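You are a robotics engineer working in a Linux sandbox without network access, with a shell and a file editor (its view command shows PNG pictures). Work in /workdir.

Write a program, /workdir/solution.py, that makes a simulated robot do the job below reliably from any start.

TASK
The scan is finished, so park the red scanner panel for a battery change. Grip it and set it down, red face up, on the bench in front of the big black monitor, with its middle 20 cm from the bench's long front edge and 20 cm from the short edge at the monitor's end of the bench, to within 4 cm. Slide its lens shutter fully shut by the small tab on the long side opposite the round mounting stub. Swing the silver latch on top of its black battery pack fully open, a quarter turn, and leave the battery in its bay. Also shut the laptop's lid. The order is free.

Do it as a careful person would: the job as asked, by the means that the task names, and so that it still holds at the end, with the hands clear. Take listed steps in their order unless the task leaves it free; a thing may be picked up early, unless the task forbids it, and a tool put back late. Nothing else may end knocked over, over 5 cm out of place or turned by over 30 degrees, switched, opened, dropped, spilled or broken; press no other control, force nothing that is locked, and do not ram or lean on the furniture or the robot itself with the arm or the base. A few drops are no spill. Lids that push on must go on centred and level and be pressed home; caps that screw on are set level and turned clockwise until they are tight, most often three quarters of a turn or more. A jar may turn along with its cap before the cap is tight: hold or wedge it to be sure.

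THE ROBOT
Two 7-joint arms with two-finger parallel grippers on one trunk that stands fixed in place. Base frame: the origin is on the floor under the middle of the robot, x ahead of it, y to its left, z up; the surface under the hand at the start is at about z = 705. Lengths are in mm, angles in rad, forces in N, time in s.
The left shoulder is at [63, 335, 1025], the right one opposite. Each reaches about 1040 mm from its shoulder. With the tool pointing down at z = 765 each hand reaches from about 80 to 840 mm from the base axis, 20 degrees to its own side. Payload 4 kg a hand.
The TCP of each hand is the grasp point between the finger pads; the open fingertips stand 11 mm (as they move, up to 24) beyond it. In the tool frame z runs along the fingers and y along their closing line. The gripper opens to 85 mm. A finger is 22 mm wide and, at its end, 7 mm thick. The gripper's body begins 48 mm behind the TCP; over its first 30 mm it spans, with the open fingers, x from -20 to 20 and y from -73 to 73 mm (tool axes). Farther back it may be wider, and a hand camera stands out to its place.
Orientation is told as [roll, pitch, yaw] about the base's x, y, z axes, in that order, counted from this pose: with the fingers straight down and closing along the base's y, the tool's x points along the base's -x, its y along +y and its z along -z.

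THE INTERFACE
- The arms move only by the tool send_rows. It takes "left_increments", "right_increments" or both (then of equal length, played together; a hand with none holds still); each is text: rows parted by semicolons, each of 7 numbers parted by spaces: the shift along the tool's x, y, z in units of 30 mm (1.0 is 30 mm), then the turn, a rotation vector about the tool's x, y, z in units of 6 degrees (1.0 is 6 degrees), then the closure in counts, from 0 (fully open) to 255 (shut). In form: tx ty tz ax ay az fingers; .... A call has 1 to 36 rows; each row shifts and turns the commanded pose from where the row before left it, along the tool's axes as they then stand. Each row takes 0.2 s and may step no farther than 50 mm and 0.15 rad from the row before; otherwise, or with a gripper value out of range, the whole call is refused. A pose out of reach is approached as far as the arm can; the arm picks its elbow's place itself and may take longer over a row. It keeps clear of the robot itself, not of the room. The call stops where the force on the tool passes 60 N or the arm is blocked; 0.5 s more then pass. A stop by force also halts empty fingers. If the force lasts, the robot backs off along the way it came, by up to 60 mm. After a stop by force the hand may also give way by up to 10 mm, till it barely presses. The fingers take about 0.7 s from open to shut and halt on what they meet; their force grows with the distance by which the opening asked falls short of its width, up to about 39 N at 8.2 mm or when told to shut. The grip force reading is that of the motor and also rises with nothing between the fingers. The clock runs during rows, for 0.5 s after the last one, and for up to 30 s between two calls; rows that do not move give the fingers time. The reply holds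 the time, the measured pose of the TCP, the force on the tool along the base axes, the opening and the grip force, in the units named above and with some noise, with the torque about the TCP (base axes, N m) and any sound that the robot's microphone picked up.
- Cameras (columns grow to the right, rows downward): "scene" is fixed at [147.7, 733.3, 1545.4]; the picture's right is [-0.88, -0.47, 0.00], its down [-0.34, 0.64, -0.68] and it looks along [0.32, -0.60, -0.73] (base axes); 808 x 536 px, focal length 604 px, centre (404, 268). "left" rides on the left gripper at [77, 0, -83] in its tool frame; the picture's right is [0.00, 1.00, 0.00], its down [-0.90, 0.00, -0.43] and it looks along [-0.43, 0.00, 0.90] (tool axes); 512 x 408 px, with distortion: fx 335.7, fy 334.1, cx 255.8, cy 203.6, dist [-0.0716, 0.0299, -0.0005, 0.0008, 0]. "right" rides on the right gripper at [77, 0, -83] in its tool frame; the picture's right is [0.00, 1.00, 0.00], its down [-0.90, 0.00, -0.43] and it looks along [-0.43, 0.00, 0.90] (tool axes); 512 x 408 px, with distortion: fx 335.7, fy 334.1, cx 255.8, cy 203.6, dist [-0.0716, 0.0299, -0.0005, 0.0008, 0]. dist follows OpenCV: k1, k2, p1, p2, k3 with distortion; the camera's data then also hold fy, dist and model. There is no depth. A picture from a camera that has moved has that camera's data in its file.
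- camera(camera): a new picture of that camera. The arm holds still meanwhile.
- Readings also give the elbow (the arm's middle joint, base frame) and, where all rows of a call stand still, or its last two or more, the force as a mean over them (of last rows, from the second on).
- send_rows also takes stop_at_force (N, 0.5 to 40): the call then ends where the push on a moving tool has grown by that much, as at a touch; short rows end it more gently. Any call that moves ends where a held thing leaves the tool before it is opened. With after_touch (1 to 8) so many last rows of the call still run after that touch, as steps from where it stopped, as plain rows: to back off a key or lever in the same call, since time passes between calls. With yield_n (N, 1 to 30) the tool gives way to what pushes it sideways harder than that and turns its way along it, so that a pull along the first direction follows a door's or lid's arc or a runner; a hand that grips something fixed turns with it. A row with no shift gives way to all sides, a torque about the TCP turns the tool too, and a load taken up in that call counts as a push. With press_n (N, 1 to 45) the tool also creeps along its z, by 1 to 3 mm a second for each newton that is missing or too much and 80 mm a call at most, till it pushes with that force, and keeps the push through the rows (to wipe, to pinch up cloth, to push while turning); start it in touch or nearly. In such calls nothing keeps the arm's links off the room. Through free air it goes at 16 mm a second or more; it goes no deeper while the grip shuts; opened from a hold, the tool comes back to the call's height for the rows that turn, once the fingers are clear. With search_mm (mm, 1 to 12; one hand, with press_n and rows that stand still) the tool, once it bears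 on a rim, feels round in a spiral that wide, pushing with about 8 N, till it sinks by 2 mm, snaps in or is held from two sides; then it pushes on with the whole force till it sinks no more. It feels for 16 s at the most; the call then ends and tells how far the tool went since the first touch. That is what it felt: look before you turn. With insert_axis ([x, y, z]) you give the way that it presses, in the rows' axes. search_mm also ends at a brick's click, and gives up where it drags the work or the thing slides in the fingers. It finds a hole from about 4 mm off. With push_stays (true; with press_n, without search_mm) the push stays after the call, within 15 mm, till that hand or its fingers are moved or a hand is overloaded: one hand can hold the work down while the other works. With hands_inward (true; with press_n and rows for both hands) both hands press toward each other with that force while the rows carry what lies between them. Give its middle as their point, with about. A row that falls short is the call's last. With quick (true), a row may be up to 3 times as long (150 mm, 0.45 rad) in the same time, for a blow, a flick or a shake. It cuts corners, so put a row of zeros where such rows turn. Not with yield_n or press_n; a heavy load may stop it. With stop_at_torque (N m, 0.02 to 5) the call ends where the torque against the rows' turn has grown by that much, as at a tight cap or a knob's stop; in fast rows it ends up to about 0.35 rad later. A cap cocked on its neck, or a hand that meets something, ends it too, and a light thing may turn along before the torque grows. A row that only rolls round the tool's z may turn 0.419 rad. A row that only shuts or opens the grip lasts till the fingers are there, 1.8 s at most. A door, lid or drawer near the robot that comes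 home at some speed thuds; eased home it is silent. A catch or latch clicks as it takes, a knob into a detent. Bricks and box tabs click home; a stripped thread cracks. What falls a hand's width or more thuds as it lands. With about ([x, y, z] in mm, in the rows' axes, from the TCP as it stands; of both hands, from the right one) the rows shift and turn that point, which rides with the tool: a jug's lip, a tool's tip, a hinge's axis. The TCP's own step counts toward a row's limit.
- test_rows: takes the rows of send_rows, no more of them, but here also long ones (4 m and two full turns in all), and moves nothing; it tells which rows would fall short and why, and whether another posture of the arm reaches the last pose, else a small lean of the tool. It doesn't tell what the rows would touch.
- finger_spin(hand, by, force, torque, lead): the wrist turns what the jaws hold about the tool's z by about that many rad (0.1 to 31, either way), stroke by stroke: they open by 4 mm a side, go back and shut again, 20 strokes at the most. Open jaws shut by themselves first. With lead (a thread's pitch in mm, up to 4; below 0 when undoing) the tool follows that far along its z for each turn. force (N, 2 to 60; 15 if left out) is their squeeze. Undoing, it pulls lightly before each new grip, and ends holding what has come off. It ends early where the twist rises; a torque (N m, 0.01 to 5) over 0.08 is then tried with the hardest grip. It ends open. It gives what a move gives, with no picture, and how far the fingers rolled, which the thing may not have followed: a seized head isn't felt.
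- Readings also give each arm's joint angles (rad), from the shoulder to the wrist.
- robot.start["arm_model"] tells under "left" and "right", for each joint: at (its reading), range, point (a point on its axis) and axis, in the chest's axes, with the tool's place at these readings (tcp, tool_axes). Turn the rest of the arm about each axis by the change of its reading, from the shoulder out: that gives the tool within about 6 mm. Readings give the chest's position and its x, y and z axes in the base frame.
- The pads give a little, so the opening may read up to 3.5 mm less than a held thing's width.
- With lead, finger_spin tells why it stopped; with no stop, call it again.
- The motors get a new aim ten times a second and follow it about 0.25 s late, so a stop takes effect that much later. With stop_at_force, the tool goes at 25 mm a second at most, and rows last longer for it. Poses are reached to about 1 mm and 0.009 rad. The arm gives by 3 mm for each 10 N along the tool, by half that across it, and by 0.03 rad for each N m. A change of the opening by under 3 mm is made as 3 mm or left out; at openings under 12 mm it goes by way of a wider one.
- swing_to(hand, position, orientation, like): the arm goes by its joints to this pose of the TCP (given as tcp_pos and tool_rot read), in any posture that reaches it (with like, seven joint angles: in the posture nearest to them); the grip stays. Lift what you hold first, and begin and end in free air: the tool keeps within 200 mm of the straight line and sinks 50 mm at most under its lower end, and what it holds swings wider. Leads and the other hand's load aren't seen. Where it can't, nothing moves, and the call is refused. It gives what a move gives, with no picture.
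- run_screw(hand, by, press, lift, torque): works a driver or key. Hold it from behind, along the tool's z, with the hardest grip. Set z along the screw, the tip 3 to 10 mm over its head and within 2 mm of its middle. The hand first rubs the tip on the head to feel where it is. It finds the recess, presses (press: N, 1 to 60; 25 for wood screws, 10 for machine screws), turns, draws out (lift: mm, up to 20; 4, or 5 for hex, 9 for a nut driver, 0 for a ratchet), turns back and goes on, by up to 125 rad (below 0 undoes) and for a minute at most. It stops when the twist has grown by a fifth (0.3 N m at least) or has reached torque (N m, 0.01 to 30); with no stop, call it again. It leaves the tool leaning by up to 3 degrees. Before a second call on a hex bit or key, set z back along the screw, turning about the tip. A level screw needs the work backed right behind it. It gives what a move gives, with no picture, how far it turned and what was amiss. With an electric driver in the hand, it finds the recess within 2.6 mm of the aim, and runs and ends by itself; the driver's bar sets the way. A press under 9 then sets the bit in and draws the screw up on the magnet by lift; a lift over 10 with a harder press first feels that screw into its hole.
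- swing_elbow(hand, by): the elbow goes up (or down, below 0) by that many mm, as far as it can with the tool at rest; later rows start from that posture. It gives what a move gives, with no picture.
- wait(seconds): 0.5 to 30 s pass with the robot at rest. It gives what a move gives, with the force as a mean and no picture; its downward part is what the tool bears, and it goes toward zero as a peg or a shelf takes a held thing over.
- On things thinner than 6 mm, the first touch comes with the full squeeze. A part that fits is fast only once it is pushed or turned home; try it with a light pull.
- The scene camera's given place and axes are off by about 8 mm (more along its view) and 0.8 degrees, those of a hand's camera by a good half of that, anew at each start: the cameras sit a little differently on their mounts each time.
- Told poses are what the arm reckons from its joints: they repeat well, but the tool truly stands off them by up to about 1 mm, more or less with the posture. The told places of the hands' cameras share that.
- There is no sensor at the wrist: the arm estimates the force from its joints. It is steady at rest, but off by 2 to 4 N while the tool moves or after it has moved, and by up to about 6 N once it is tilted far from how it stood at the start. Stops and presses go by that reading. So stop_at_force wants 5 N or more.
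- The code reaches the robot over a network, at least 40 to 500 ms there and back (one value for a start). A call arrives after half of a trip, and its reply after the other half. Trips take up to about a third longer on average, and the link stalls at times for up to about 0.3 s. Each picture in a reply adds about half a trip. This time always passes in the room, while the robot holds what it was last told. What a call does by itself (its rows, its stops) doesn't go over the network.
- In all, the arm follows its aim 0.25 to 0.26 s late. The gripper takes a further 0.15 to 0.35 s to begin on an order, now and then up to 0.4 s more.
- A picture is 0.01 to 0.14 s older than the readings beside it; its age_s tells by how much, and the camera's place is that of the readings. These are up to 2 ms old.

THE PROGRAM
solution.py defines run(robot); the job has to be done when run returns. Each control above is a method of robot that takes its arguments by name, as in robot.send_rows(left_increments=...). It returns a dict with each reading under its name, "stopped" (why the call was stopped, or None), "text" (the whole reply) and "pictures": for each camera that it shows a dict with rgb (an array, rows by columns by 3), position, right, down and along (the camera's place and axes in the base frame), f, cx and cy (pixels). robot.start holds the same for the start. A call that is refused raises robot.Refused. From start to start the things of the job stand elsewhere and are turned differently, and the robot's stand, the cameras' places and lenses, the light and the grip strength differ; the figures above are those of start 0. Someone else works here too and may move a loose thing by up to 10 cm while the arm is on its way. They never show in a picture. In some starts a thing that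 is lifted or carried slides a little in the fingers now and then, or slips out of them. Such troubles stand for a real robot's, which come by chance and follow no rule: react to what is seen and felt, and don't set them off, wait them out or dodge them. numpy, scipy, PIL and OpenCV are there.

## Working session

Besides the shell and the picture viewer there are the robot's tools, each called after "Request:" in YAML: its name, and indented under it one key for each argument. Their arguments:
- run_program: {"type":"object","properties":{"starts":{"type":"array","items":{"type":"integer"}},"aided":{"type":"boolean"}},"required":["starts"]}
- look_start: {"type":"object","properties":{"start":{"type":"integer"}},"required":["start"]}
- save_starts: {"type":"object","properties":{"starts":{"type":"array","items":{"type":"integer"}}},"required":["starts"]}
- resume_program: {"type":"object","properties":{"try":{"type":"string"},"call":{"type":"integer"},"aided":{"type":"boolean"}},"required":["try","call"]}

Start 0 reads:
clock: 0.0
left_tcp_pos: [352.2, 132.4, 1170.2]
left_tool_rot: [0.0, 0.0, 0.0]
left_ft_force: [0.0, 0.0, 0.0]
left_torque: [0.0, 0.0, 0.0]
left_gripper_width: 85.3
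left_grip_force: 0.1
left_joint angles: [0.574, 0.096, -0.019, 1.36, 0.002, 1.686, 2.548]
left_elbow: [96.9, 312.9, 1443.9]
right_tcp_pos: [347.6, -144.7, 1170.3]
right_tool_rot: [0.0, 0.0, 0.0]
right_ft_force: [0.0, 0.0, 0.0]
right_torque: [0.0, 0.0, 0.0]
right_gripper_width: 85.3
right_grip_force: 0.0
right_joint angles: [0.499, 0.073, -0.077, 1.386, 0.005, 1.682, 2.566]
right_elbow: [88.8, -319.9, 1444.0]
chest position: [0.1, 0.0, 1024.8]
chest axes: [[1.0, -0.0002, 0.0], [0.0002, 1.0, 0.0], [0.0, 0.0, 1.0]]
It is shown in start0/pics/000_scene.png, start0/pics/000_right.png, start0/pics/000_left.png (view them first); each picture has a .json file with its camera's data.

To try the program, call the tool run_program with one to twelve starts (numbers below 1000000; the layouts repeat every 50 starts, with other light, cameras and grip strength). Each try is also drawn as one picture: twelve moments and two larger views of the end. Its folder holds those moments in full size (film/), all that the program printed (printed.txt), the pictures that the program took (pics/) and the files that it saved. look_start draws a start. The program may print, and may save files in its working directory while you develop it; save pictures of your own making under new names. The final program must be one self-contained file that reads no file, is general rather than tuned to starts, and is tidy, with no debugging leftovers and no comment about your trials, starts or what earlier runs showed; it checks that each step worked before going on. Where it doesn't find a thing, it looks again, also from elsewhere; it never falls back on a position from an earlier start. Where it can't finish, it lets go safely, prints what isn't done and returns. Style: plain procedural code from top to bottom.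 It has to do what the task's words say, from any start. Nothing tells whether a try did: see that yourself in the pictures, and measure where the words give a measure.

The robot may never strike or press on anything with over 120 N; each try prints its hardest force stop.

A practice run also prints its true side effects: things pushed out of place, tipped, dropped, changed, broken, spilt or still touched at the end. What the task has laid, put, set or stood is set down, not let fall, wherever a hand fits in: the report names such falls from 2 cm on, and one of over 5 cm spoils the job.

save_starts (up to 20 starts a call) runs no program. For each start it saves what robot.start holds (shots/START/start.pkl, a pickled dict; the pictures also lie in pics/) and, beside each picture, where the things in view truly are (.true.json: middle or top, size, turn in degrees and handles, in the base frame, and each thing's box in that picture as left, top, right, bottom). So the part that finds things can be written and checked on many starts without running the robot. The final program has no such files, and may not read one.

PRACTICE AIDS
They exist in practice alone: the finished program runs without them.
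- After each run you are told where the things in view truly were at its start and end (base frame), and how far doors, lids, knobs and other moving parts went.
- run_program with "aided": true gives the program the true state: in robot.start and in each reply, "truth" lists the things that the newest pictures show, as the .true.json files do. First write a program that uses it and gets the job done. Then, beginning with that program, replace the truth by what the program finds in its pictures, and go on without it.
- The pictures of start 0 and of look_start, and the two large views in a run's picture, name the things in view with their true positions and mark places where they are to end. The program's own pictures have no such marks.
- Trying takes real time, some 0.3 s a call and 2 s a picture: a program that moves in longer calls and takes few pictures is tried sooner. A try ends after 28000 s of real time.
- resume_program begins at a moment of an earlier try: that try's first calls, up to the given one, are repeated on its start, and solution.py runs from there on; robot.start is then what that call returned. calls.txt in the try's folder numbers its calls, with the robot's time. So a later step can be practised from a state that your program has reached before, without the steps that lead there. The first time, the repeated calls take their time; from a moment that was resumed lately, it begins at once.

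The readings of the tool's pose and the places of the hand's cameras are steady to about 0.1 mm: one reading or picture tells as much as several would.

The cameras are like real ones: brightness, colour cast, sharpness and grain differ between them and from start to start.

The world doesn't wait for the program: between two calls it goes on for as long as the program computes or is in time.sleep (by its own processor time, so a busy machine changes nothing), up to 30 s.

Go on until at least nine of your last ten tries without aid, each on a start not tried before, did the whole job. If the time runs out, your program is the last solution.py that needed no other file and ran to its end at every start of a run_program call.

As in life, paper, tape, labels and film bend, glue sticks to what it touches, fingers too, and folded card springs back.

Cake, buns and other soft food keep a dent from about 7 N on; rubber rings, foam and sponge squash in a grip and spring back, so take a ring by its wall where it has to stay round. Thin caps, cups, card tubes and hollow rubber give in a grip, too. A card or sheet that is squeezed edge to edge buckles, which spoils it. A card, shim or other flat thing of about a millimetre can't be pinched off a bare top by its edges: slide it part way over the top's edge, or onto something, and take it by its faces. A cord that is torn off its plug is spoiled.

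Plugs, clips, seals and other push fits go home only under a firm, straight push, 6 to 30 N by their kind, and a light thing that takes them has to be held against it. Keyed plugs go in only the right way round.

```bash
cd /workdir; ls -laR . | head -50; cat start0/pics/*.json; nproc; python3 -c "import cv2, scipy, numpy; print(cv2.__version__, scipy.__version__, numpy.__version__)"
```

```text
.:
total 16
drwxr-xr-x  4 agent agent 4096 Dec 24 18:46 .
drwxr-xr-x 22 root  root  4096 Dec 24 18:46 ..
drwxr-xr-x  2 agent agent 4096 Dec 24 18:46 pics
drwxr-xr-x  3 agent agent 4096 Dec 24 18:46 start0

./pics:
total 8
drwxr-xr-x 2 agent agent 4096 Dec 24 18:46 .
drwxr-xr-x 4 agent agent 4096 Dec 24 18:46 ..

./start0:
total 12
drwxr-xr-x 3 agent agent 4096 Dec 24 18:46 .
drwxr-xr-x 4 agent agent 4096 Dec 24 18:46 ..
drwxr-xr-x 2 agent agent 4096 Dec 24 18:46 pics

./start0/pics:
total 1120
drwxr-xr-x 2 agent agent   4096 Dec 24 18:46 .
drwxr-xr-x 3 agent agent   4096 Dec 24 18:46 ..
-rw-r--r-- 1 agent agent    273 Jan  1  1970 000_left.json
-rw-r--r-- 1 agent agent 243005 Jan  1  1970 000_left.png
-rw-r--r-- 1 agent agent    269 Jan  1  1970 000_right.json
-rw-r--r-- 1 agent agent 236509 Jan  1  1970 000_right.png
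-rw-r--r-- 1 agent agent    196 Jan  1  1970 000_scene.json
-rw-r--r-- 1 agent agent 641780 Jan  1  1970 000_scene.png
{"position": [274.0, 133.7, 1252.7], "right": [0.0007, 1.0, -0.0018], "down": [0.9021, 0.0001, 0.4315], "along": [0.4315, -0.0019, -0.9021], "f": 335.7, "cx": 255.8, "cy": 203.6, "fy": 334.1, "dist": [-0.0716, 0.0299, -0.0005, 0.0008, 0], "model": "radial", "age_s": 0.047}{"position": [270.4, -143.7, 1253.7], "right": [0.0006, 1.0, -0.0013], "down": [0.902, 0.0, 0.4316], "along": [0.4316, -0.0015, -0.902], "f": 335.7, "cx": 255.8, "cy": 203.6, "fy": 334.1, "dist": [-0.0716, 0.0299, -0.0005, 0.0008, 0], "model": "radial", "age_s": 0.048}{"position": [147.7, 733.3, 1545.4], "right": [-0.882, -0.4713, 0.0], "down": [-0.3446, 0.6449, -0.6822], "along": [0.3215, -0.6017, -0.7312], "f": 604.1, "cx": 404.0, "cy": 268.0, "age_s": 0.116}2
4.12.0 1.16.1 2.3.5
```

View /workdir/start0/pics/000_scene.png

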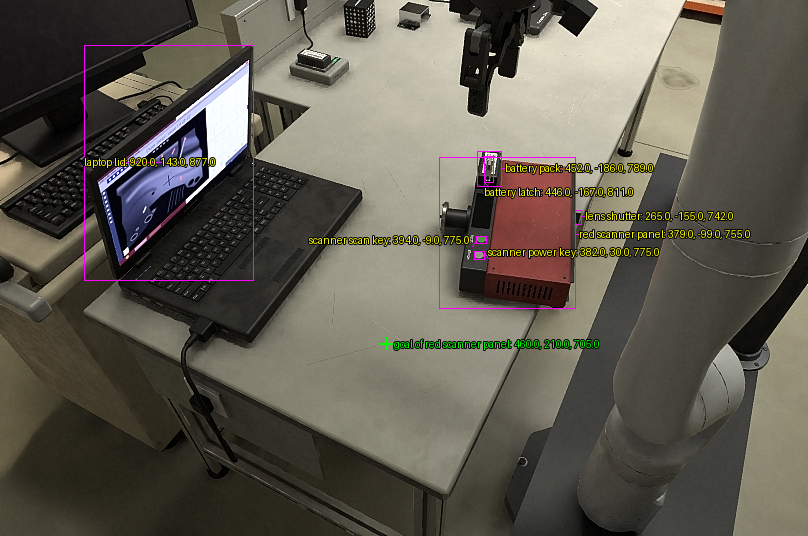

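View /workdir/start0/pics/000_right.png

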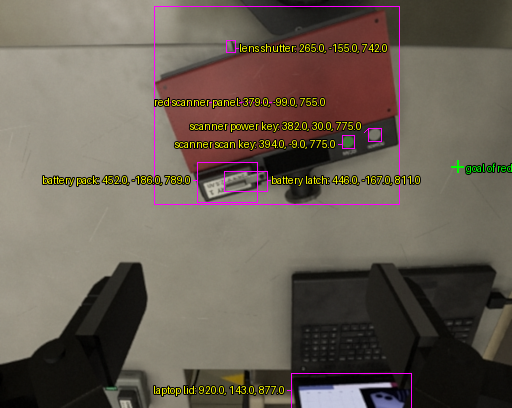

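View /workdir/start0/pics/000_left.png

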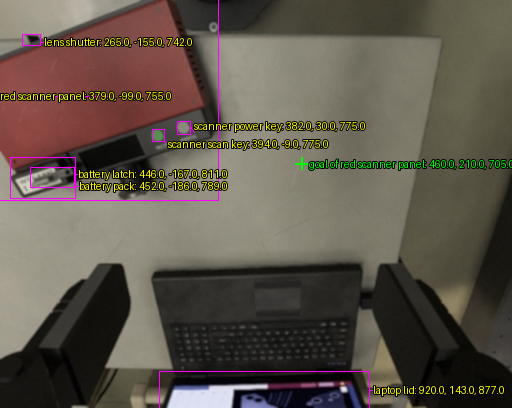

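Request:
save_starts:
  starts: [0,1,2,3,4,5,6,7,8,9,10,11,12,13,14,15,16,17,18,19]

```text
shots/0: start.pkl, pics/000_scene.true.json, pics/000_right.true.json, pics/000_left.true.json
shots/1: start.pkl, pics/000_scene.true.json, pics/000_right.true.json, pics/000_left.true.json
shots/2: start.pkl, pics/000_scene.true.json, pics/000_right.true.json, pics/000_left.true.json
shots/3: start.pkl, pics/000_scene.true.json, pics/000_right.true.json, pics/000_left.true.json
shots/4: start.pkl, pics/000_scene.true.json, pics/000_right.true.json, pics/000_left.true.json
shots/5: start.pkl, pics/000_scene.true.json, pics/000_right.true.json, pics/000_left.true.json
shots/6: start.pkl, pics/000_scene.true.json, pics/000_right.true.json, pics/000_left.true.json
shots/7: start.pkl, pics/000_scene.true.json, pics/000_right.true.json, pics/000_left.true.json
shots/8: start.pkl, pics/000_scene.true.json, pics/000_right.true.json, pics/000_left.true.json
shots/9: start.pkl, pics/000_scene.true.json, pics/000_right.true.json, pics/000_left.true.json
shots/10: start.pkl, pics/000_scene.true.json, pics/000_right.true.json, pics/000_left.true.json
shots/11: start.pkl, pics/000_scene.true.json, pics/000_right.true.json, pics/000_left.true.json
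shots/12: start.pkl, pics/000_scene.true.json, pics/000_right.true.json, pics/000_left.true.json
shots/13: start.pkl, pics/000_scene.true.json, pics/000_right.true.json, pics/000_left.true.json
shots/14: start.pkl, pics/000_scene.true.json, pics/000_right.true.json, pics/000_left.true.json
shots/15: start.pkl, pics/000_scene.true.json, pics/000_right.true.json, pics/000_left.true.json
shots/16: start.pkl, pics/000_scene.true.json, pics/000_right.true.json, pics/000_left.true.json
shots/17: start.pkl, pics/000_scene.true.json, pics/000_right.true.json, pics/000_left.true.json
shots/18: start.pkl, pics/000_scene.true.json, pics/000_right.true.json, pics/000_left.true.json
shots/19: start.pkl, pics/000_scene.true.json, pics/000_right.true.json, pics/000_left.true.json
```

Request:
save_starts:
  starts: [20,21,22,23,24,25,26,27,28,29]

```text
shots/20: start.pkl, pics/000_scene.true.json, pics/000_right.true.json, pics/000_left.true.json
shots/21: start.pkl, pics/000_scene.true.json, pics/000_right.true.json, pics/000_left.true.json
shots/22: start.pkl, pics/000_scene.true.json, pics/000_right.true.json, pics/000_left.true.json
shots/23: start.pkl, pics/000_scene.true.json, pics/000_right.true.json, pics/000_left.true.json
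shots/24: start.pkl, pics/000_scene.true.json, pics/000_right.true.json, pics/000_left.true.json
shots/25: start.pkl, pics/000_scene.true.json, pics/000_right.true.json, pics/000_left.true.json
shots/26: start.pkl, pics/000_scene.true.json, pics/000_right.true.json, pics/000_left.true.json
shots/27: start.pkl, pics/000_scene.true.json, pics/000_right.true.json, pics/000_left.true.json
shots/28: start.pkl, pics/000_scene.true.json, pics/000_right.true.json, pics/000_left.true.json
shots/29: start.pkl, pics/000_scene.true.json, pics/000_right.true.json, pics/000_left.true.json
```

```bash
cd /workdir; ls shots/0 shots/0/pics; cat shots/0/pics/000_scene.true.json; echo; python3 -c "
import pickle
s=pickle.load(open('shots/0/start.pkl','rb'))
for k,v in s.items():
    if k=='pictures':
        for c,p in v.items(): print(c,{a:(b if a!='rgb' else b.shape) for a,b in p.items()})
    else: print(k,':',v)
"
```

```text
shots/0:
pics
start.pkl

shots/0/pics:
000_left.json
000_left.png
000_left.true.json
000_right.json
000_right.png
000_right.true.json
000_scene.json
000_scene.png
000_scene.true.json
{"time_s": 0.0, "things": [{"name": "red scanner panel", "centre": [379.0, -99.0, 755.0], "size": [241.0, 320.0, 100.0], "yaw": -163.0, "tilt": 0, "foot_top_z": [705.0, 804.0], "box": [439, 157, 575, 308]}, {"name": "bench space in front of the monitor", "top": [470.0, 230.0, 705.0], "size": [340.0, 360.0], "yaw": -90.0}, {"name": "lens shutter", "centre": [265.0, -155.0, 742.0], "handles": [[264.0, -181.0, 742.0]], "moves": "slides", "axis": [0.29, -0.96, 0.0], "now": 34.0, "shut_open": [0.0, 34.0], "box": [575, 210, 581, 224]}, {"name": "battery latch", "centre": [446.0, -167.0, 811.0], "handles": [[448.0, -173.0, 815.0]], "moves": "turns", "axis": [0.0, 0.0, -1.0], "pivot": [437.0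, -136.0, 804.0], "now": 0.0, "shut_open": [0.0, 90.0], "box": [484, 156, 493, 182]}, {"name": "laptop lid", "centre": [920.0, 143.0, 877.0], "handles": [[886.0, 142.0, 1004.0]], "moves": "turns", "axis": [-0.05, 1.0, 0.0], "pivot": [953.0, 145.0, 745.0], "now": 75.0, "shut_open": [0.0, 110.0], "box": [84, 45, 253, 280]}, {"name": "battery pack", "centre": [452.0, -186.0, 789.0], "size": [38.0, 84.0, 30.0], "yaw": -163.0, "tilt": 0, "foot_top_z": [774.0, 804.0], "box": [477, 151, 501, 186]}, {"name": "scanner power key", "centre": [382.0, 30.0, 775.0], "handles": [[382.0, 30.0, 776.0]], "moves": "slides", "axis": [0.0, 0.0, -1.0], "now": -0.0, "shut_open": [0.0, 2.0], "box": [474, 251, 484, 259]}, {"name": "scanner scan key", "centre": [394.0, -9.0, 775.0], "handles": [[394.0, -9.0, 776.0]], "moves": "slides", "axis": [0.0, 0.0, -1.0], "now": -0.0, "shut_open": [0.0, 2.0], "box": [476, 236, 486, 243]}]}
stopped : None
text : clock: 0.0
left_tcp_pos: [352.2, 132.4, 1170.2]
left_tool_rot: [0.0, 0.0, 0.0]
left_ft_force: [0.0, 0.0, 0.0]
left_torque: [0.0, 0.0, 0.0]
left_gripper_width: 85.3
left_grip_force: 0.1
left_joint angles: [0.574, 0.096, -0.019, 1.36, 0.002, 1.686, 2.548]
left_elbow: [96.9, 312.9, 1443.9]
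right_tcp_pos: [347.6, -144.7, 1170.3]
right_tool_rot: [0.0, 0.0, 0.0]
right_ft_force: [0.0, 0.0, 0.0]
right_torque: [0.0, 0.0, 0.0]
right_gripper_width: 85.3
right_grip_force: 0.0
right_joint angles: [0.499, 0.073, -0.077, 1.386, 0.005, 1.682, 2.566]
right_elbow: [88.8, -319.9, 1444.0]
chest position: [0.1, 0.0, 1024.8]
chest axes: [[1.0, -0.0002, 0.0], [0.0002, 1.0, 0.0], [0.0, 0.0, 1.0]]
clock : 0.0
left_tcp_pos : [352.2, 132.4, 1170.2]
left_tool_rot : [0.0, 0.0, 0.0]
left_ft_force : [0.0, 0.0, 0.0]
left_torque : [0.0, 0.0, 0.0]
left_gripper_width : 85.3
left_grip_force : 0.1
left_joint angles : [0.574, 0.096, -0.019, 1.36, 0.002, 1.686, 2.548]
left_elbow : [96.9, 312.9, 1443.9]
right_tcp_pos : [347.6, -144.7, 1170.3]
right_tool_rot : [0.0, 0.0, 0.0]
right_ft_force : [0.0, 0.0, 0.0]
right_torque : [0.0, 0.0, 0.0]
right_gripper_width : 85.3
right_grip_force : 0.0
right_joint angles : [0.499, 0.073, -0.077, 1.386, 0.005, 1.682, 2.566]
right_elbow : [88.8, -319.9, 1444.0]
chest position : [0.1, 0.0, 1024.8]
chest axes : [[1.0, -0.0002, 0.0], [0.0002, 1.0, 0.0], [0.0, 0.0, 1.0]]
scene {'position': array([ 147.7,  733.3, 1545.4]), 'right': array([-0.882 , -0.4713,  0.    ]), 'down': array([-0.3446,  0.6449, -0.6822]), 'along': array([ 0.3215, -0.6017, -0.7312]), 'f': 604.1, 'cx': 404.0, 'cy': 268.0, 'age_s': 0.116, 'rgb': (536, 808, 3)}
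right {'position': array([ 270.4, -143.7, 1253.7]), 'right': array([ 6.0e-04,  1.0e+00, -1.3e-03]), 'down': array([0.902 , 0.    , 0.4316]), 'along': array([ 0.4316, -0.0015, -0.902 ]), 'f': 335.7, 'cx': 255.8, 'cy': 203.6, 'fy': 334.1, 'dist': array([-0.0716,  0.0299, -0.0005,  0.0008,  0.    ]), 'model': 'radial', 'age_s': 0.048, 'rgb': (408, 512, 3)}
left {'position': array([ 274. ,  133.7, 1252.7]), 'right': array([ 7.0e-04,  1.0e+00, -1.8e-03]), 'down': array([9.021e-01, 1.000e-04, 4.315e-01]), 'along': array([ 0.4315, -0.0019, -0.9021]), 'f': 335.7, 'cx': 255.8, 'cy': 203.6, 'fy': 334.1, 'dist': array([-0.0716,  0.0299, -0.0005,  0.0008,  0.    ]), 'model': 'radial', 'age_s': 0.047, 'rgb': (408, 512, 3)}
arm_model : {'left': {'at': [0.57491, 0.09634, -0.01833, 1.35944, 0.00175, 1.68546, 2.54853], 'range': [[-3.05433, 3.05433], [-2.19911, 2.19911], [-3.05433, 3.05433], [0.03491, 2.53073], [-3.05433, 3.05433], [-2.04204, 2.04204], [-3.05433, 3.05433]], 'point': [[60.0, 330.0, -128.4], [62.9, 334.5, 0.0], [83.4, 328.8, 209.4], [96.8, 312.6, 418.8], [265.0, 191.6, 442.7], [352.1, 132.6, 454.9], [352.1, 132.4, 287.4]], 'axis': [[0.0, 0.0, -1.0], [0.5437, 0.8393, 0.0], [0.0808, -0.0523, 0.9954], [0.559, 0.8292, -0.0018], [0.8238, -0.5551, 0.1147], [0.5588, 0.8293, 0.0], [0.0003, -0.0002, -1.0]], 'slides': [False, False, False, False, False, False, False], 'tcp': [352.1, 132.4, 145.4], 'tool_axes': [[-1.0, -0.0001, -0.0003], [-0.0001, 1.0, -0.0002], [0.0003, -0.0002, -1.0]]}, 'right': {'at': [0.49951, 0.07278, -0.07749, 1.38579, 0.00576, 1.68285, 2.56581], 'range': [[-3.05433, 3.05433], [-2.19911, 2.19911], [-3.05433, 3.05433], [0.03491, 2.53073], [-3.05433, 3.05433], [-2.04204, 2.04204], [-3.05433, 3.05433]], 'point': [[60.0, -330.0, -128.4], [62.6, -334.7, 0.0], [79.1,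 -333.0, 209.8], [89.0, -320.3, 419.7], [259.2, -202.1, 443.1], [347.4, -144.6, 455.0], [347.3, -144.5, 287.5]], 'axis': [[0.0, 0.0, 1.0], [-0.479, 0.8778, 0.0], [-0.0638, -0.0348, -0.9974], [-0.5453, 0.8382, 0.0056], [-0.8333, -0.5414, -0.1121], [-0.5448, 0.8386, -0.0001], [-0.0003, -0.0001, 1.0]], 'slides': [False, False, False, False, False, False, False], 'tcp': [347.4, -144.5, 145.5], 'tool_axes': [[-1.0, -0.0004, -0.0003], [-0.0004, 1.0, 0.0001], [0.0003, 0.0001, -1.0]]}}
```

```bash
cd /workdir; python3 -c "
import json,pickle,numpy as np
for i in range(30):
    T={}
    for c in ['left','right','scene']:
        for t in json.load(open(f'shots/{i}/pics/000_{c}.true.json'))['things']: T[t['name']]=t
    s=pickle.load(open(f'shots/{i}/start.pkl','rb'))
    p=T['red scanner panel']; b=T['bench space in front of the monitor']; l=T['laptop lid']; sh=T.get('lens shutter'); la=T['battery latch']
    print(i,'P',p['centre'],p['yaw'],p['size'],'B',b['top'],b['yaw'],'L',l['pivot'],l['axis'],l['now'],'sh',sh and sh['now'],'la',la['now'], s['left_tcp_pos'], s['pictures']['scene']['position'])
"
python3 -c "
from PIL import Image
for k in range(0,30,6):
    W=Image.new('RGB',(808*2,536*3))
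    for j in range(6):
        W.paste(Image.open(f'/workdir/shots/{k+j}/pics/000_scene.png'),((j%2)*808,(j//2)*536))
    W.save(f'/tmp/m{k}.png')
"
```

```text
0 P [379.0, -99.0, 755.0] -163.0 [241.0, 320.0, 100.0] B [470.0, 230.0, 705.0] -90.0 L [953.0, 145.0, 745.0] [-0.05, 1.0, 0.0] 75.0 sh 34.0 la 0.0 [352.2, 132.4, 1170.2] [ 147.7  733.3 1545.4]
1 P [429.0, -340.0, 755.0] 179.0 [241.0, 320.0, 100.0] B [420.0, 280.0, 705.0] -90.0 L [903.0, 195.0, 745.0] [-0.05, 1.0, 0.0] 75.0 sh 34.0 la 0.0 [374.4, 24.0, 1221.4] [  89.2  767.5 1494.9]
2 P [403.0, -170.0, 755.0] 179.0 [241.0, 320.0, 100.0] B [420.0, 330.0, 705.0] -90.0 L [903.0, 245.0, 745.0] [-0.05, 1.0, 0.0] 75.0 sh 34.0 la 0.0 [346.4, 147.7, 1169.9] [ -341.9 -1188.6  1793.9]
3 P [383.0, -206.0, 755.0] 88.0 [241.0, 320.0, 100.0] B [420.0, 280.0, 705.0] -90.0 L [903.0, 195.0, 745.0] [-0.05, 1.0, 0.0] 75.0 sh 34.0 la 0.0 [358.2, 114.0, 1169.8] [  47.4  711.7 1512.8]
4 P [417.0, -88.0, 755.0] 90.0 [241.0, 320.0, 100.0] B [420.0, 330.0, 705.0] -90.0 L [903.0, 245.0, 745.0] [-0.05, 1.0, 0.0] 75.0 sh 34.0 la 0.0 [337.2, 166.4, 1170.3] [  69.   769.5 1548.7]
5 P [463.0, -345.0, 755.0] -107.0 [241.0, 320.0, 100.0] B [420.0, 280.0, 705.0] -90.0 L [903.0, 195.0, 745.0] [-0.05, 1.0, 0.0] 75.0 sh 34.0 la 0.0 [366.8, 82.6, 1170.0] [   1.4 -902.4 1158.6]
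6 P [461.0, -285.0, 755.0] -98.0 [241.0, 320.0, 100.0] B [420.0, 230.0, 705.0] -90.0 L [903.0, 145.0, 745.0] [-0.05, 1.0, 0.0] 75.0 sh 34.0 la 0.0 [457.2, 48.1, 1170.2] [-434.3 -884.9 2165.9]
7 P [440.0, -297.0, 754.0] 76.0 [241.0, 320.0, 100.0] B [520.0, 380.0, 705.0] -90.0 L [1003.0, 295.0, 745.0] [-0.05, 1.0, 0.0] 75.0 sh 34.0 la 0.0 [355.1, 124.8, 1199.6] [ 183.1 -720.3 1544.3]
8 P [415.0, -267.0, 755.0] 91.0 [241.0, 320.0, 100.0] B [420.0, 230.0, 705.0] -90.0 L [903.0, 145.0, 745.0] [-0.05, 1.0, 0.0] 75.0 sh 34.0 la 0.0 [369.1, 73.2, 1170.7] [  92.1 -626.1 1596.2]
9 P [349.0, -166.0, 755.0] -79.0 [241.0, 320.0, 100.0] B [420.0, 280.0, 705.0] -90.0 L [903.0, 195.0, 745.0] [-0.05, 1.0, 0.0] 75.0 sh 34.0 la 0.0 [364.8, 91.6, 1214.9] [ 125.9  751.7 1532.8]
10 P [372.0, -423.0, 755.0] -6.0 [241.0, 320.0, 100.0] B [420.0, 280.0, 705.0] -90.0 L [903.0, 195.0, 745.0] [-0.05, 1.0, 0.0] 75.0 sh 34.0 la 0.0 [371.9, 59.1, 1170.0] [  72.7 -905.8 1449.1]
11 P [389.0, -235.0, 754.0] 74.0 [241.0, 320.0, 100.0] B [470.0, 230.0, 705.0] -90.0 L [953.0, 145.0, 745.0] [-0.05, 1.0, 0.0] 75.0 sh 34.0 la 0.0 [363.1, 101.1, 1201.1] [ 130.5 -833.5 1232.4]
12 P [386.0, -268.0, 755.0] -163.0 [241.0, 320.0, 100.0] B [420.0, 330.0, 705.0] -90.0 L [903.0, 245.0, 745.0] [-0.05, 1.0, 0.0] 75.0 sh 34.0 la 0.0 [370.0, 62.3, 1170.1] [ -123.9 -1113.8  1422. ]
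13 P [394.0, -229.0, 755.0] 165.0 [241.0, 320.0, 100.0] B [470.0, 330.0, 705.0] -90.0 L [953.0, 245.0, 745.0] [-0.05, 1.0, 0.0] 75.0 sh 34.0 la 0.0 [362.3, 99.6, 1170.4] [ 237.3  858.1 1436.1]
14 P [344.0, -68.0, 755.0] 9.0 [241.0, 320.0, 100.0] B [420.0, 280.0, 705.0] -90.0 L [903.0, 195.0, 745.0] [-0.05, 1.0, 0.0] 75.0 sh 34.0 la 0.0 [383.1, 254.5, 1170.6] [  67.8  803.4 1369.9]
15 P [357.0, -121.0, 755.0] -85.0 [241.0, 320.0, 100.0] B [420.0, 230.0, 705.0] -90.0 L [903.0, 145.0, 745.0] [-0.05, 1.0, 0.0] 75.0 sh 34.0 la 0.0 [348.7, 141.7, 1204.5] [ 223.6 -675.3 1422.9]
16 P [390.0, -219.0, 755.0] -15.0 [241.0, 320.0, 100.0] B [470.0, 230.0, 705.0] -90.0 L [953.0, 145.0, 745.0] [-0.05, 1.0, 0.0] 75.0 sh None la 0.0 [362.0, 101.4, 1170.0] [-407.5 -951.8 2046.2]
17 P [483.0, -39.0, 755.0] -179.0 [241.0, 320.0, 100.0] B [470.0, 280.0, 705.0] -90.0 L [953.0, 195.0, 745.0] [-0.05, 1.0, 0.0] 75.0 sh 34.0 la 0.0 [338.0, 165.3, 1170.1] [ 178.6 -538.1 1484.8]
18 P [407.0, -263.0, 755.0] -5.0 [241.0, 320.0, 100.0] B [470.0, 280.0, 705.0] -90.0 L [953.0, 195.0, 745.0] [-0.05, 1.0, 0.0] 75.0 sh 34.0 la 0.0 [357.0, 117.7, 1170.3] [ 126.3  523.1 1685.9]
19 P [454.0, -302.0, 755.0] -78.0 [241.0, 320.0, 100.0] B [470.0, 280.0, 705.0] -90.0 L [953.0, 195.0, 745.0] [-0.05, 1.0, 0.0] 75.0 sh 34.0 la 0.0 [367.3, 80.5, 1170.5] [ -72.4 -980.8 1673. ]
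20 P [406.0, -269.0, 755.0] -173.0 [241.0, 320.0, 100.0] B [420.0, 280.0, 705.0] -90.0 L [903.0, 195.0, 745.0] [-0.05, 1.0, 0.0] 75.0 sh 34.0 la 0.0 [371.2, 60.3, 1196.7] [  78.3 -659.  1628.9]
21 P [392.0, -226.0, 755.0] 91.0 [241.0, 320.0, 100.0] B [470.0, 280.0, 705.0] -90.0 L [953.0, 195.0, 745.0] [-0.05, 1.0, 0.0] 75.0 sh 34.0 la 0.0 [365.0, 91.2, 1170.2] [ 130.   713.8 1568.4]
22 P [391.0, -119.0, 755.0] -106.0 [241.0, 320.0, 100.0] B [470.0, 230.0, 705.0] -90.0 L [953.0, 145.0, 745.0] [-0.05, 1.0, 0.0] 75.0 sh 34.0 la 0.0 [343.2, 153.2, 1191.2] [ 177.5 -562.6 1569.4]
23 P [383.0, -382.0, 755.0] -98.0 [241.0, 320.0, 100.0] B [470.0, 230.0, 705.0] -90.0 L [953.0, 145.0, 745.0] [-0.05, 1.0, 0.0] 75.0 sh 34.0 la 0.0 [459.1, 27.8, 1170.3] [  -5.3 -769.5 1417.3]
24 P [396.0, -330.0, 755.0] 2.0 [241.0, 320.0, 100.0] B [470.0, 280.0, 705.0] -90.0 L [953.0, 195.0, 745.0] [-0.05, 1.0, 0.0] 75.0 sh 34.0 la 0.0 [369.8, 71.7, 1207.1] [ 130.4  682.3 1585.1]
25 P [487.0, -259.0, 755.0] -164.0 [241.0, 320.0, 100.0] B [470.0, 330.0, 705.0] -90.0 L [953.0, 245.0, 745.0] [-0.05, 1.0, 0.0] 75.0 sh 34.0 la 0.0 [356.2, 118.8, 1170.1] [  33.3 -588.5 1621.8]
26 P [409.0, -78.0, 755.0] -91.0 [241.0, 320.0, 100.0] B [420.0, 280.0, 705.0] -90.0 L [903.0, 195.0, 745.0] [-0.05, 1.0, 0.0] 75.0 sh 34.0 la 0.0 [327.7, 186.1, 1220.5] [  94.7 -599.  1420. ]
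27 P [396.0, -324.0, 755.0] -106.0 [241.0, 320.0, 100.0] B [420.0, 280.0, 705.0] -90.0 L [903.0, 195.0, 745.0] [-0.05, 1.0, 0.0] 75.0 sh 34.0 la 0.0 [457.3, 45.1, 1169.7] [ 170.4 -969.3 1222.1]
28 P [361.0, -202.0, 755.0] -90.0 [241.0, 320.0, 100.0] B [420.0, 230.0, 705.0] -90.0 L [903.0, 145.0, 745.0] [-0.05, 1.0, 0.0] 75.0 sh 34.0 la 0.0 [368.1, 78.0, 1213.5] [  50.5 -613.  1508.9]
29 P [399.0, -448.0, 755.0] -174.0 [241.0, 320.0, 100.0] B [420.0, 230.0, 705.0] -90.0 L [903.0, 145.0, 745.0] [-0.05, 1.0, 0.0] 75.0 sh 34.0 la 0.0 [456.9, -53.8, 1170.1] [ -527.8 -1247.   1960.3]
```

View /tmp/m0.png

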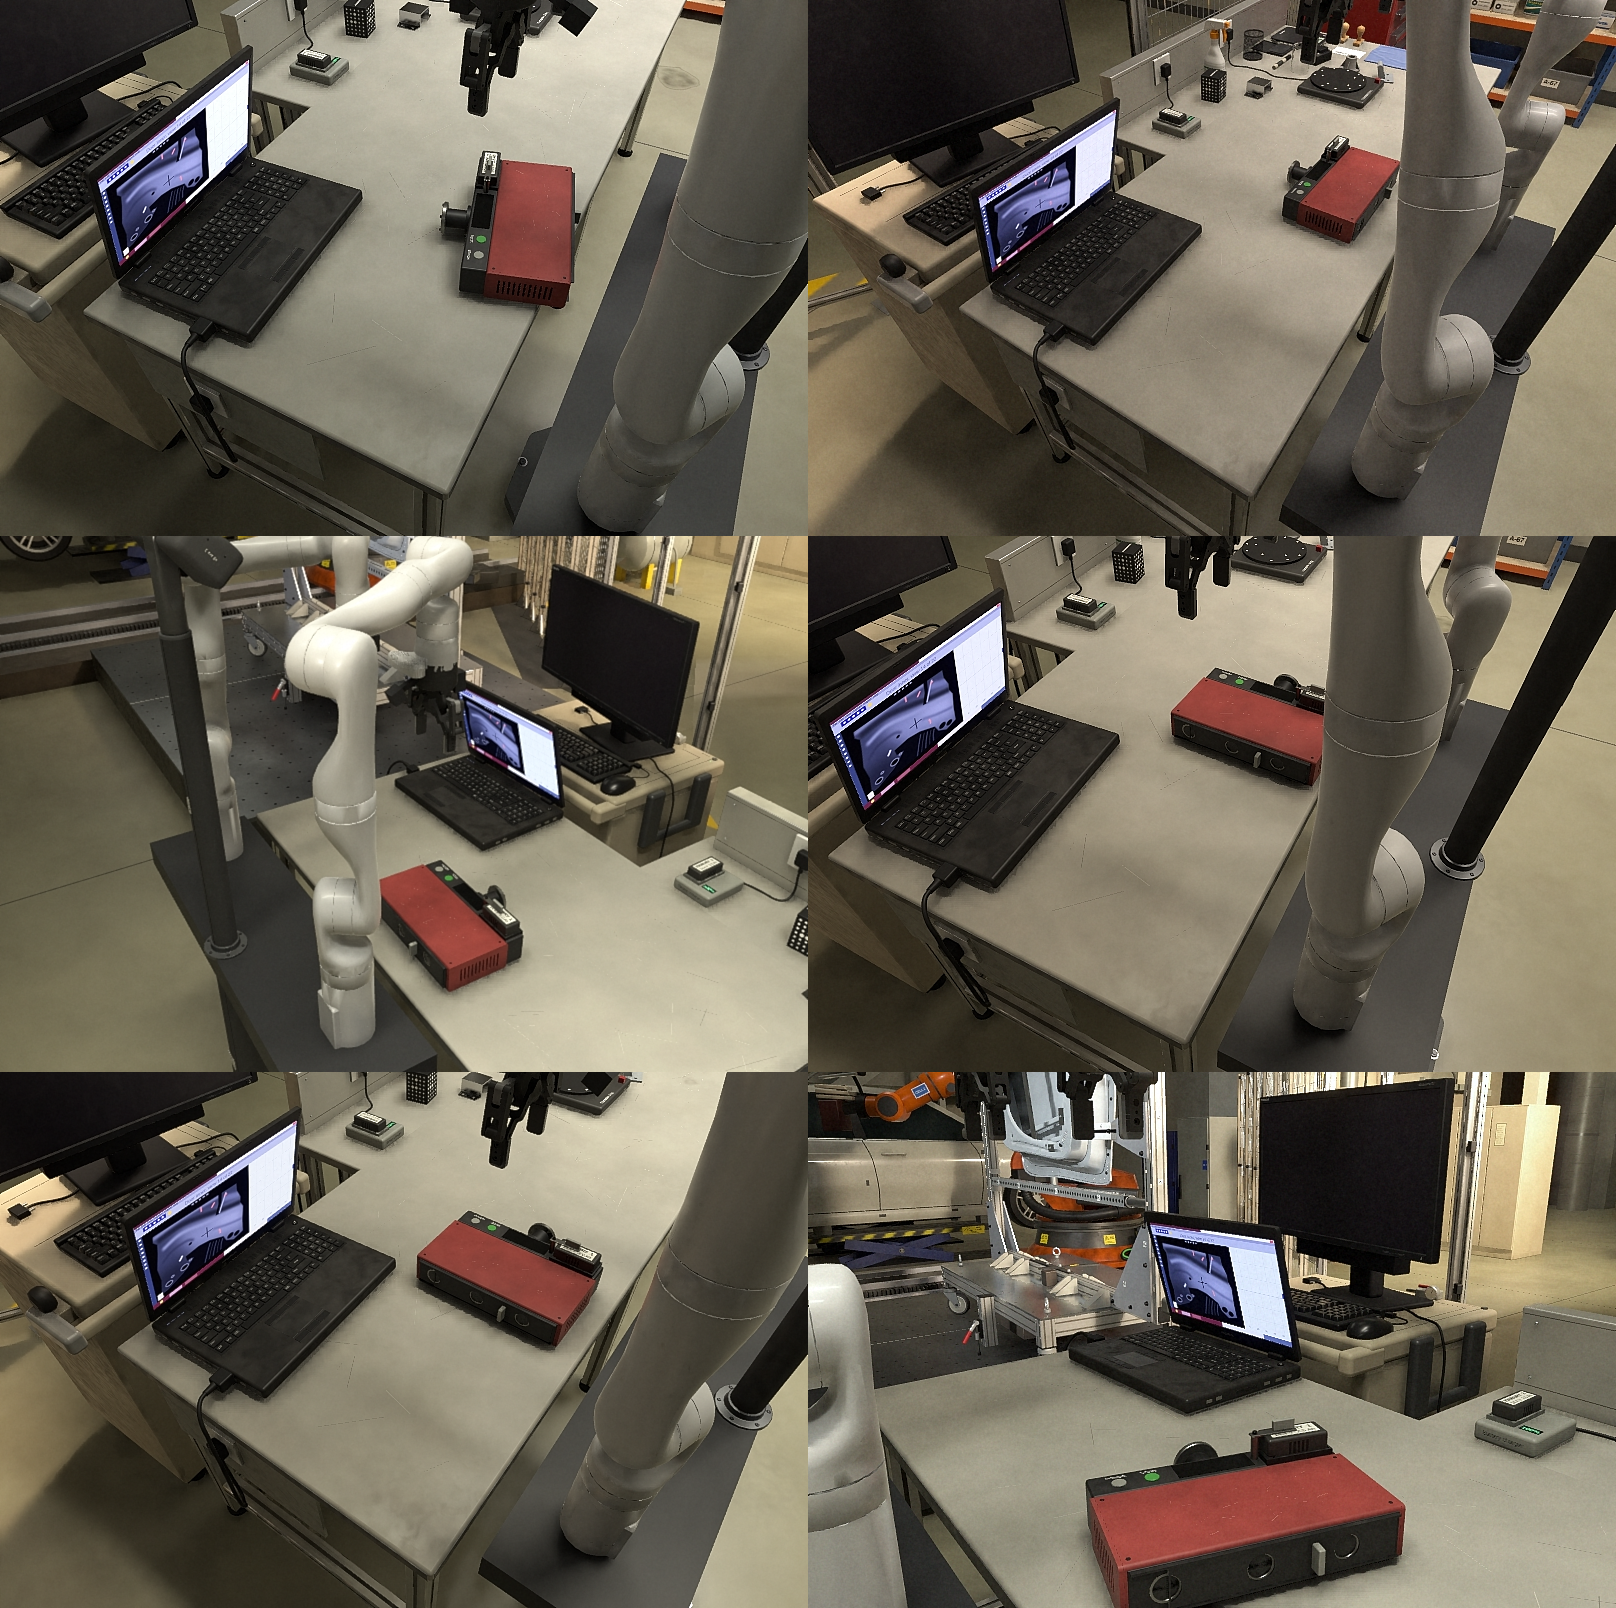

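```bash
cd /workdir; python3 -c "
from PIL import Image
for k in range(0,30,6):
    W=Image.new('RGB',(512*4,408*3))
    for j in range(6):
        W.paste(Image.open(f'/workdir/shots/{k+j}/pics/000_right.png'),((j%2)*1024,(j//2)*408))
        W.paste(Image.open(f'/workdir/shots/{k+j}/pics/000_left.png'),((j%2)*1024+512,(j//2)*408))
    W.save(f'/tmp/h{k}.png')
im=Image.open('/workdir/shots/5/pics/000_scene.png').crop((250,320,630,536)).resize((1520,864),Image.LANCZOS); im.save('/tmp/c.png')
"
```

```text
(no output)
```

View /tmp/h0.png

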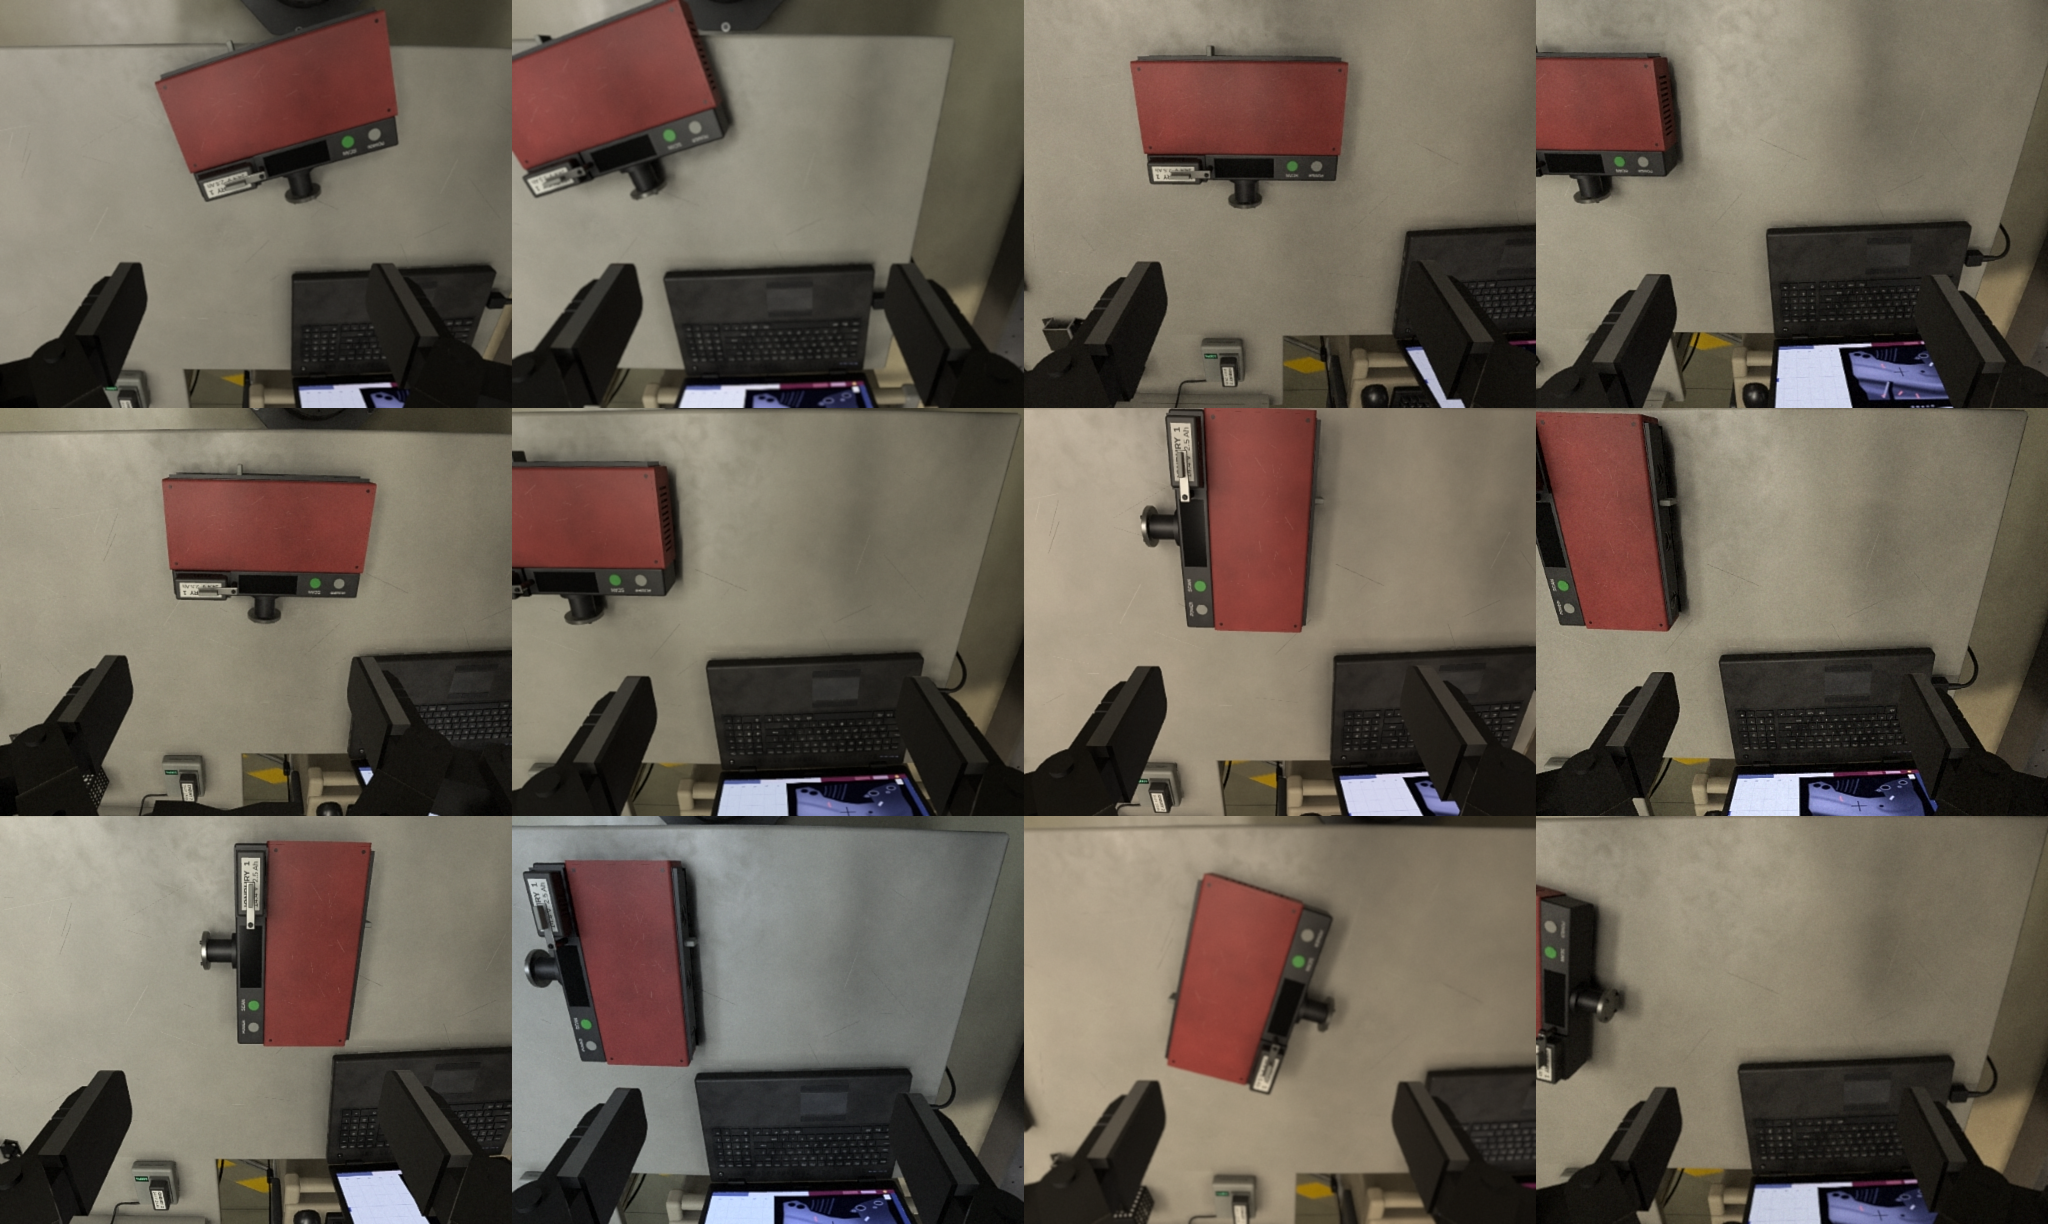

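View /tmp/c.png

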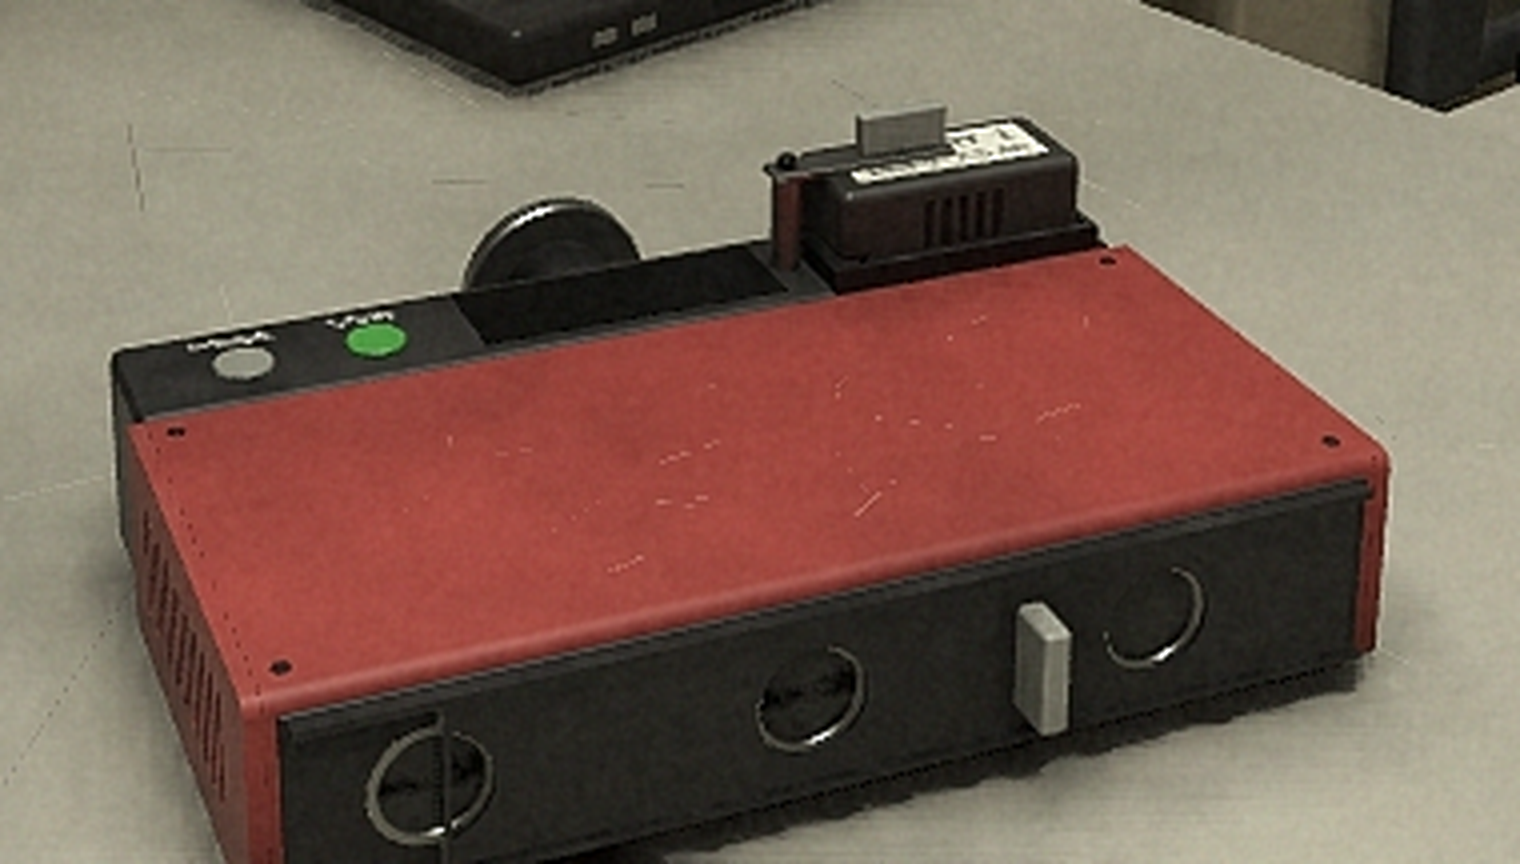

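```bash
mkdir -p /workdir/dev && cd /workdir/dev && cat > lib0.py <<'EOF'
import numpy as np, cv2, pickle, time
from scipy.spatial.transform import Rotation as Rot
np.set_printoptions(precision=2, suppress=True)
DOWN = np.diag([-1.0, 1.0, -1.0])
S = {}
def unit(v):
    v=np.asarray(v,float); return v/np.linalg.norm(v)
def rz(a): return Rot.from_euler('z',a).as_matrix()
def ry(a): return Rot.from_euler('y',a).as_matrix()
def rx(a): return Rot.from_euler('x',a).as_matrix()
def pose(hand):
    r=S['r']
    return np.array(r[hand+'_tcp_pos'],float), Rot.from_euler('xyz',r[hand+'_tool_rot']).as_matrix()@DOWN
def rows_for(p,R,way,grip,step=45.,turn=0.13):
    rows=[]
    for w in way:
        q,Q=w[0],w[1]
        g=w[2] if len(w)>2 else grip
        q=np.asarray(q,float)
        rv=Rot.from_matrix(R.T@Q).as_rotvec()
        n=max(1,int(np.ceil(max(np.linalg.norm(q-p)/step,np.linalg.norm(rv)/turn))))
        d=(q-p)/n
        for i in range(n):
            rows.append([*(R.T@d/30),*(rv/n/np.radians(6)),g])
            R=R@Rot.from_rotvec(rv/n).as_matrix()
        p=q
    return rows
def txt(rows): return '; '.join(' '.join('%.4f'%v for v in r[:6])+' %d'%r[6] for r in rows)
def show(hand,tag=''):
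    r=S['r']
    print(tag,'t=%.1f'%r['clock'],hand,r[hand+'_tcp_pos'],r[hand+'_tool_rot'],'F',r[hand+'_ft_force'],'T',r[hand+'_torque'],'w',r[hand+'_gripper_width'],r[hand+'_grip_force'],'stop',r['stopped'])
def go(hand,way,grip=None,step=45.,turn=0.13,hold=0,tag='',**kw):
    if grip is not None: S[hand]=grip
    p,R=pose(hand)
    rows=rows_for(p,R,way,S[hand],step,turn)+[[0]*6+[S[hand]]]*hold
    for i in range(0,len(rows),36):
        S['r']=S['robot'].send_rows(**{hand+'_increments':txt(rows[i:i+36])},**kw)
        if S['r']['stopped']: break
    show(hand,tag)
    return S['r']
def rel(hand,d,**kw):
    p,R=pose(hand)
    if 'grip' in kw and kw['grip'] is not None: S[hand]=kw.pop('grip')
    return go(hand,[(p+np.array(d,float),R)],**kw)
def grip(hand,g,n=4):
    S[hand]=g
    S['r']=S['robot'].send_rows(**{hand+'_increments':txt([[0]*6+[g]]*n)})
    show(hand,'grip')
def snap(cam):
    r=S['robot'].camera(camera=cam)
    return r
def init(robot):
    S['robot']=robot; S['r']=robot.start; S['left']=0; S['right']=0
def thing(r,name):
    tr=r['truth']
    if isinstance(tr,dict): tr=tr.get('things',tr)
    for t in tr:
        if t['name']==name: return t
def frame(z,y):
    z=unit(z); y=np.asarray(y,float); y=unit(y-z*(y@z)); return np.column_stack([np.cross(y,z),y,z])
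def look_pose(eye,target,right):
    a=unit(np.asarray(target,float)-eye); r=np.asarray(right,float); r=unit(r-a*(r@a)); d=np.cross(a,r)
    C=np.column_stack([r,d,a]); Ct=np.array([[0,1,0],[-0.902,0,-0.4316],[-0.4316,0,0.902]]).T
    R=Rot.from_matrix(C@Ct.T).as_matrix()
    return np.asarray(eye,float)-R@np.array([77,0,-83.]),R
EOF
cat > e1.py <<'EOF'
def run(robot):
    init(robot)
    print(robot.start['truth'])
    P=thing(robot.start,'red scanner panel'); c=np.array(P['centre']); c[2]=705; A=rz(np.radians(P['yaw']))
    W=lambda *v: c+A@np.array(v,float)
    h='right'
    for eye,tg in [((0,0,400),(0,0,70)),((-80,0,260),(-80,0,70)),((-45,80,260),(-45,80,70)),((130,40,260),(130,40,70)),((-95,130,230),(-95,0,35)),((-230,100,230),(-60,40,50))]:
        p,R=look_pose(W(*eye),W(*tg),[0,1,0])
        r=go(h,[(p,R)])
        print(r['text']); print(r['pictures'].keys())
        r=snap(h); print(r.keys())
    R=frame([0,0,-1],-A[:,1])
    go(h,[(W(-92,0,200),R)])
    go(h,[(W(-92,0,35),R)],stop_at_force=10)
    grip(h,255)
    snap(h);snap('scene')
    for i in range(8):
        rel(h,[0,0,8],hold=3)
        snap('scene')
    snap(h)
    for i in range(7):
        rel(h,[0,0,-8],hold=3)
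    grip(h,0)
    rel(h,[0,0,150])
EOF
cat lib0.py e1.py > ../solution.py
```

```text
(no output)
```

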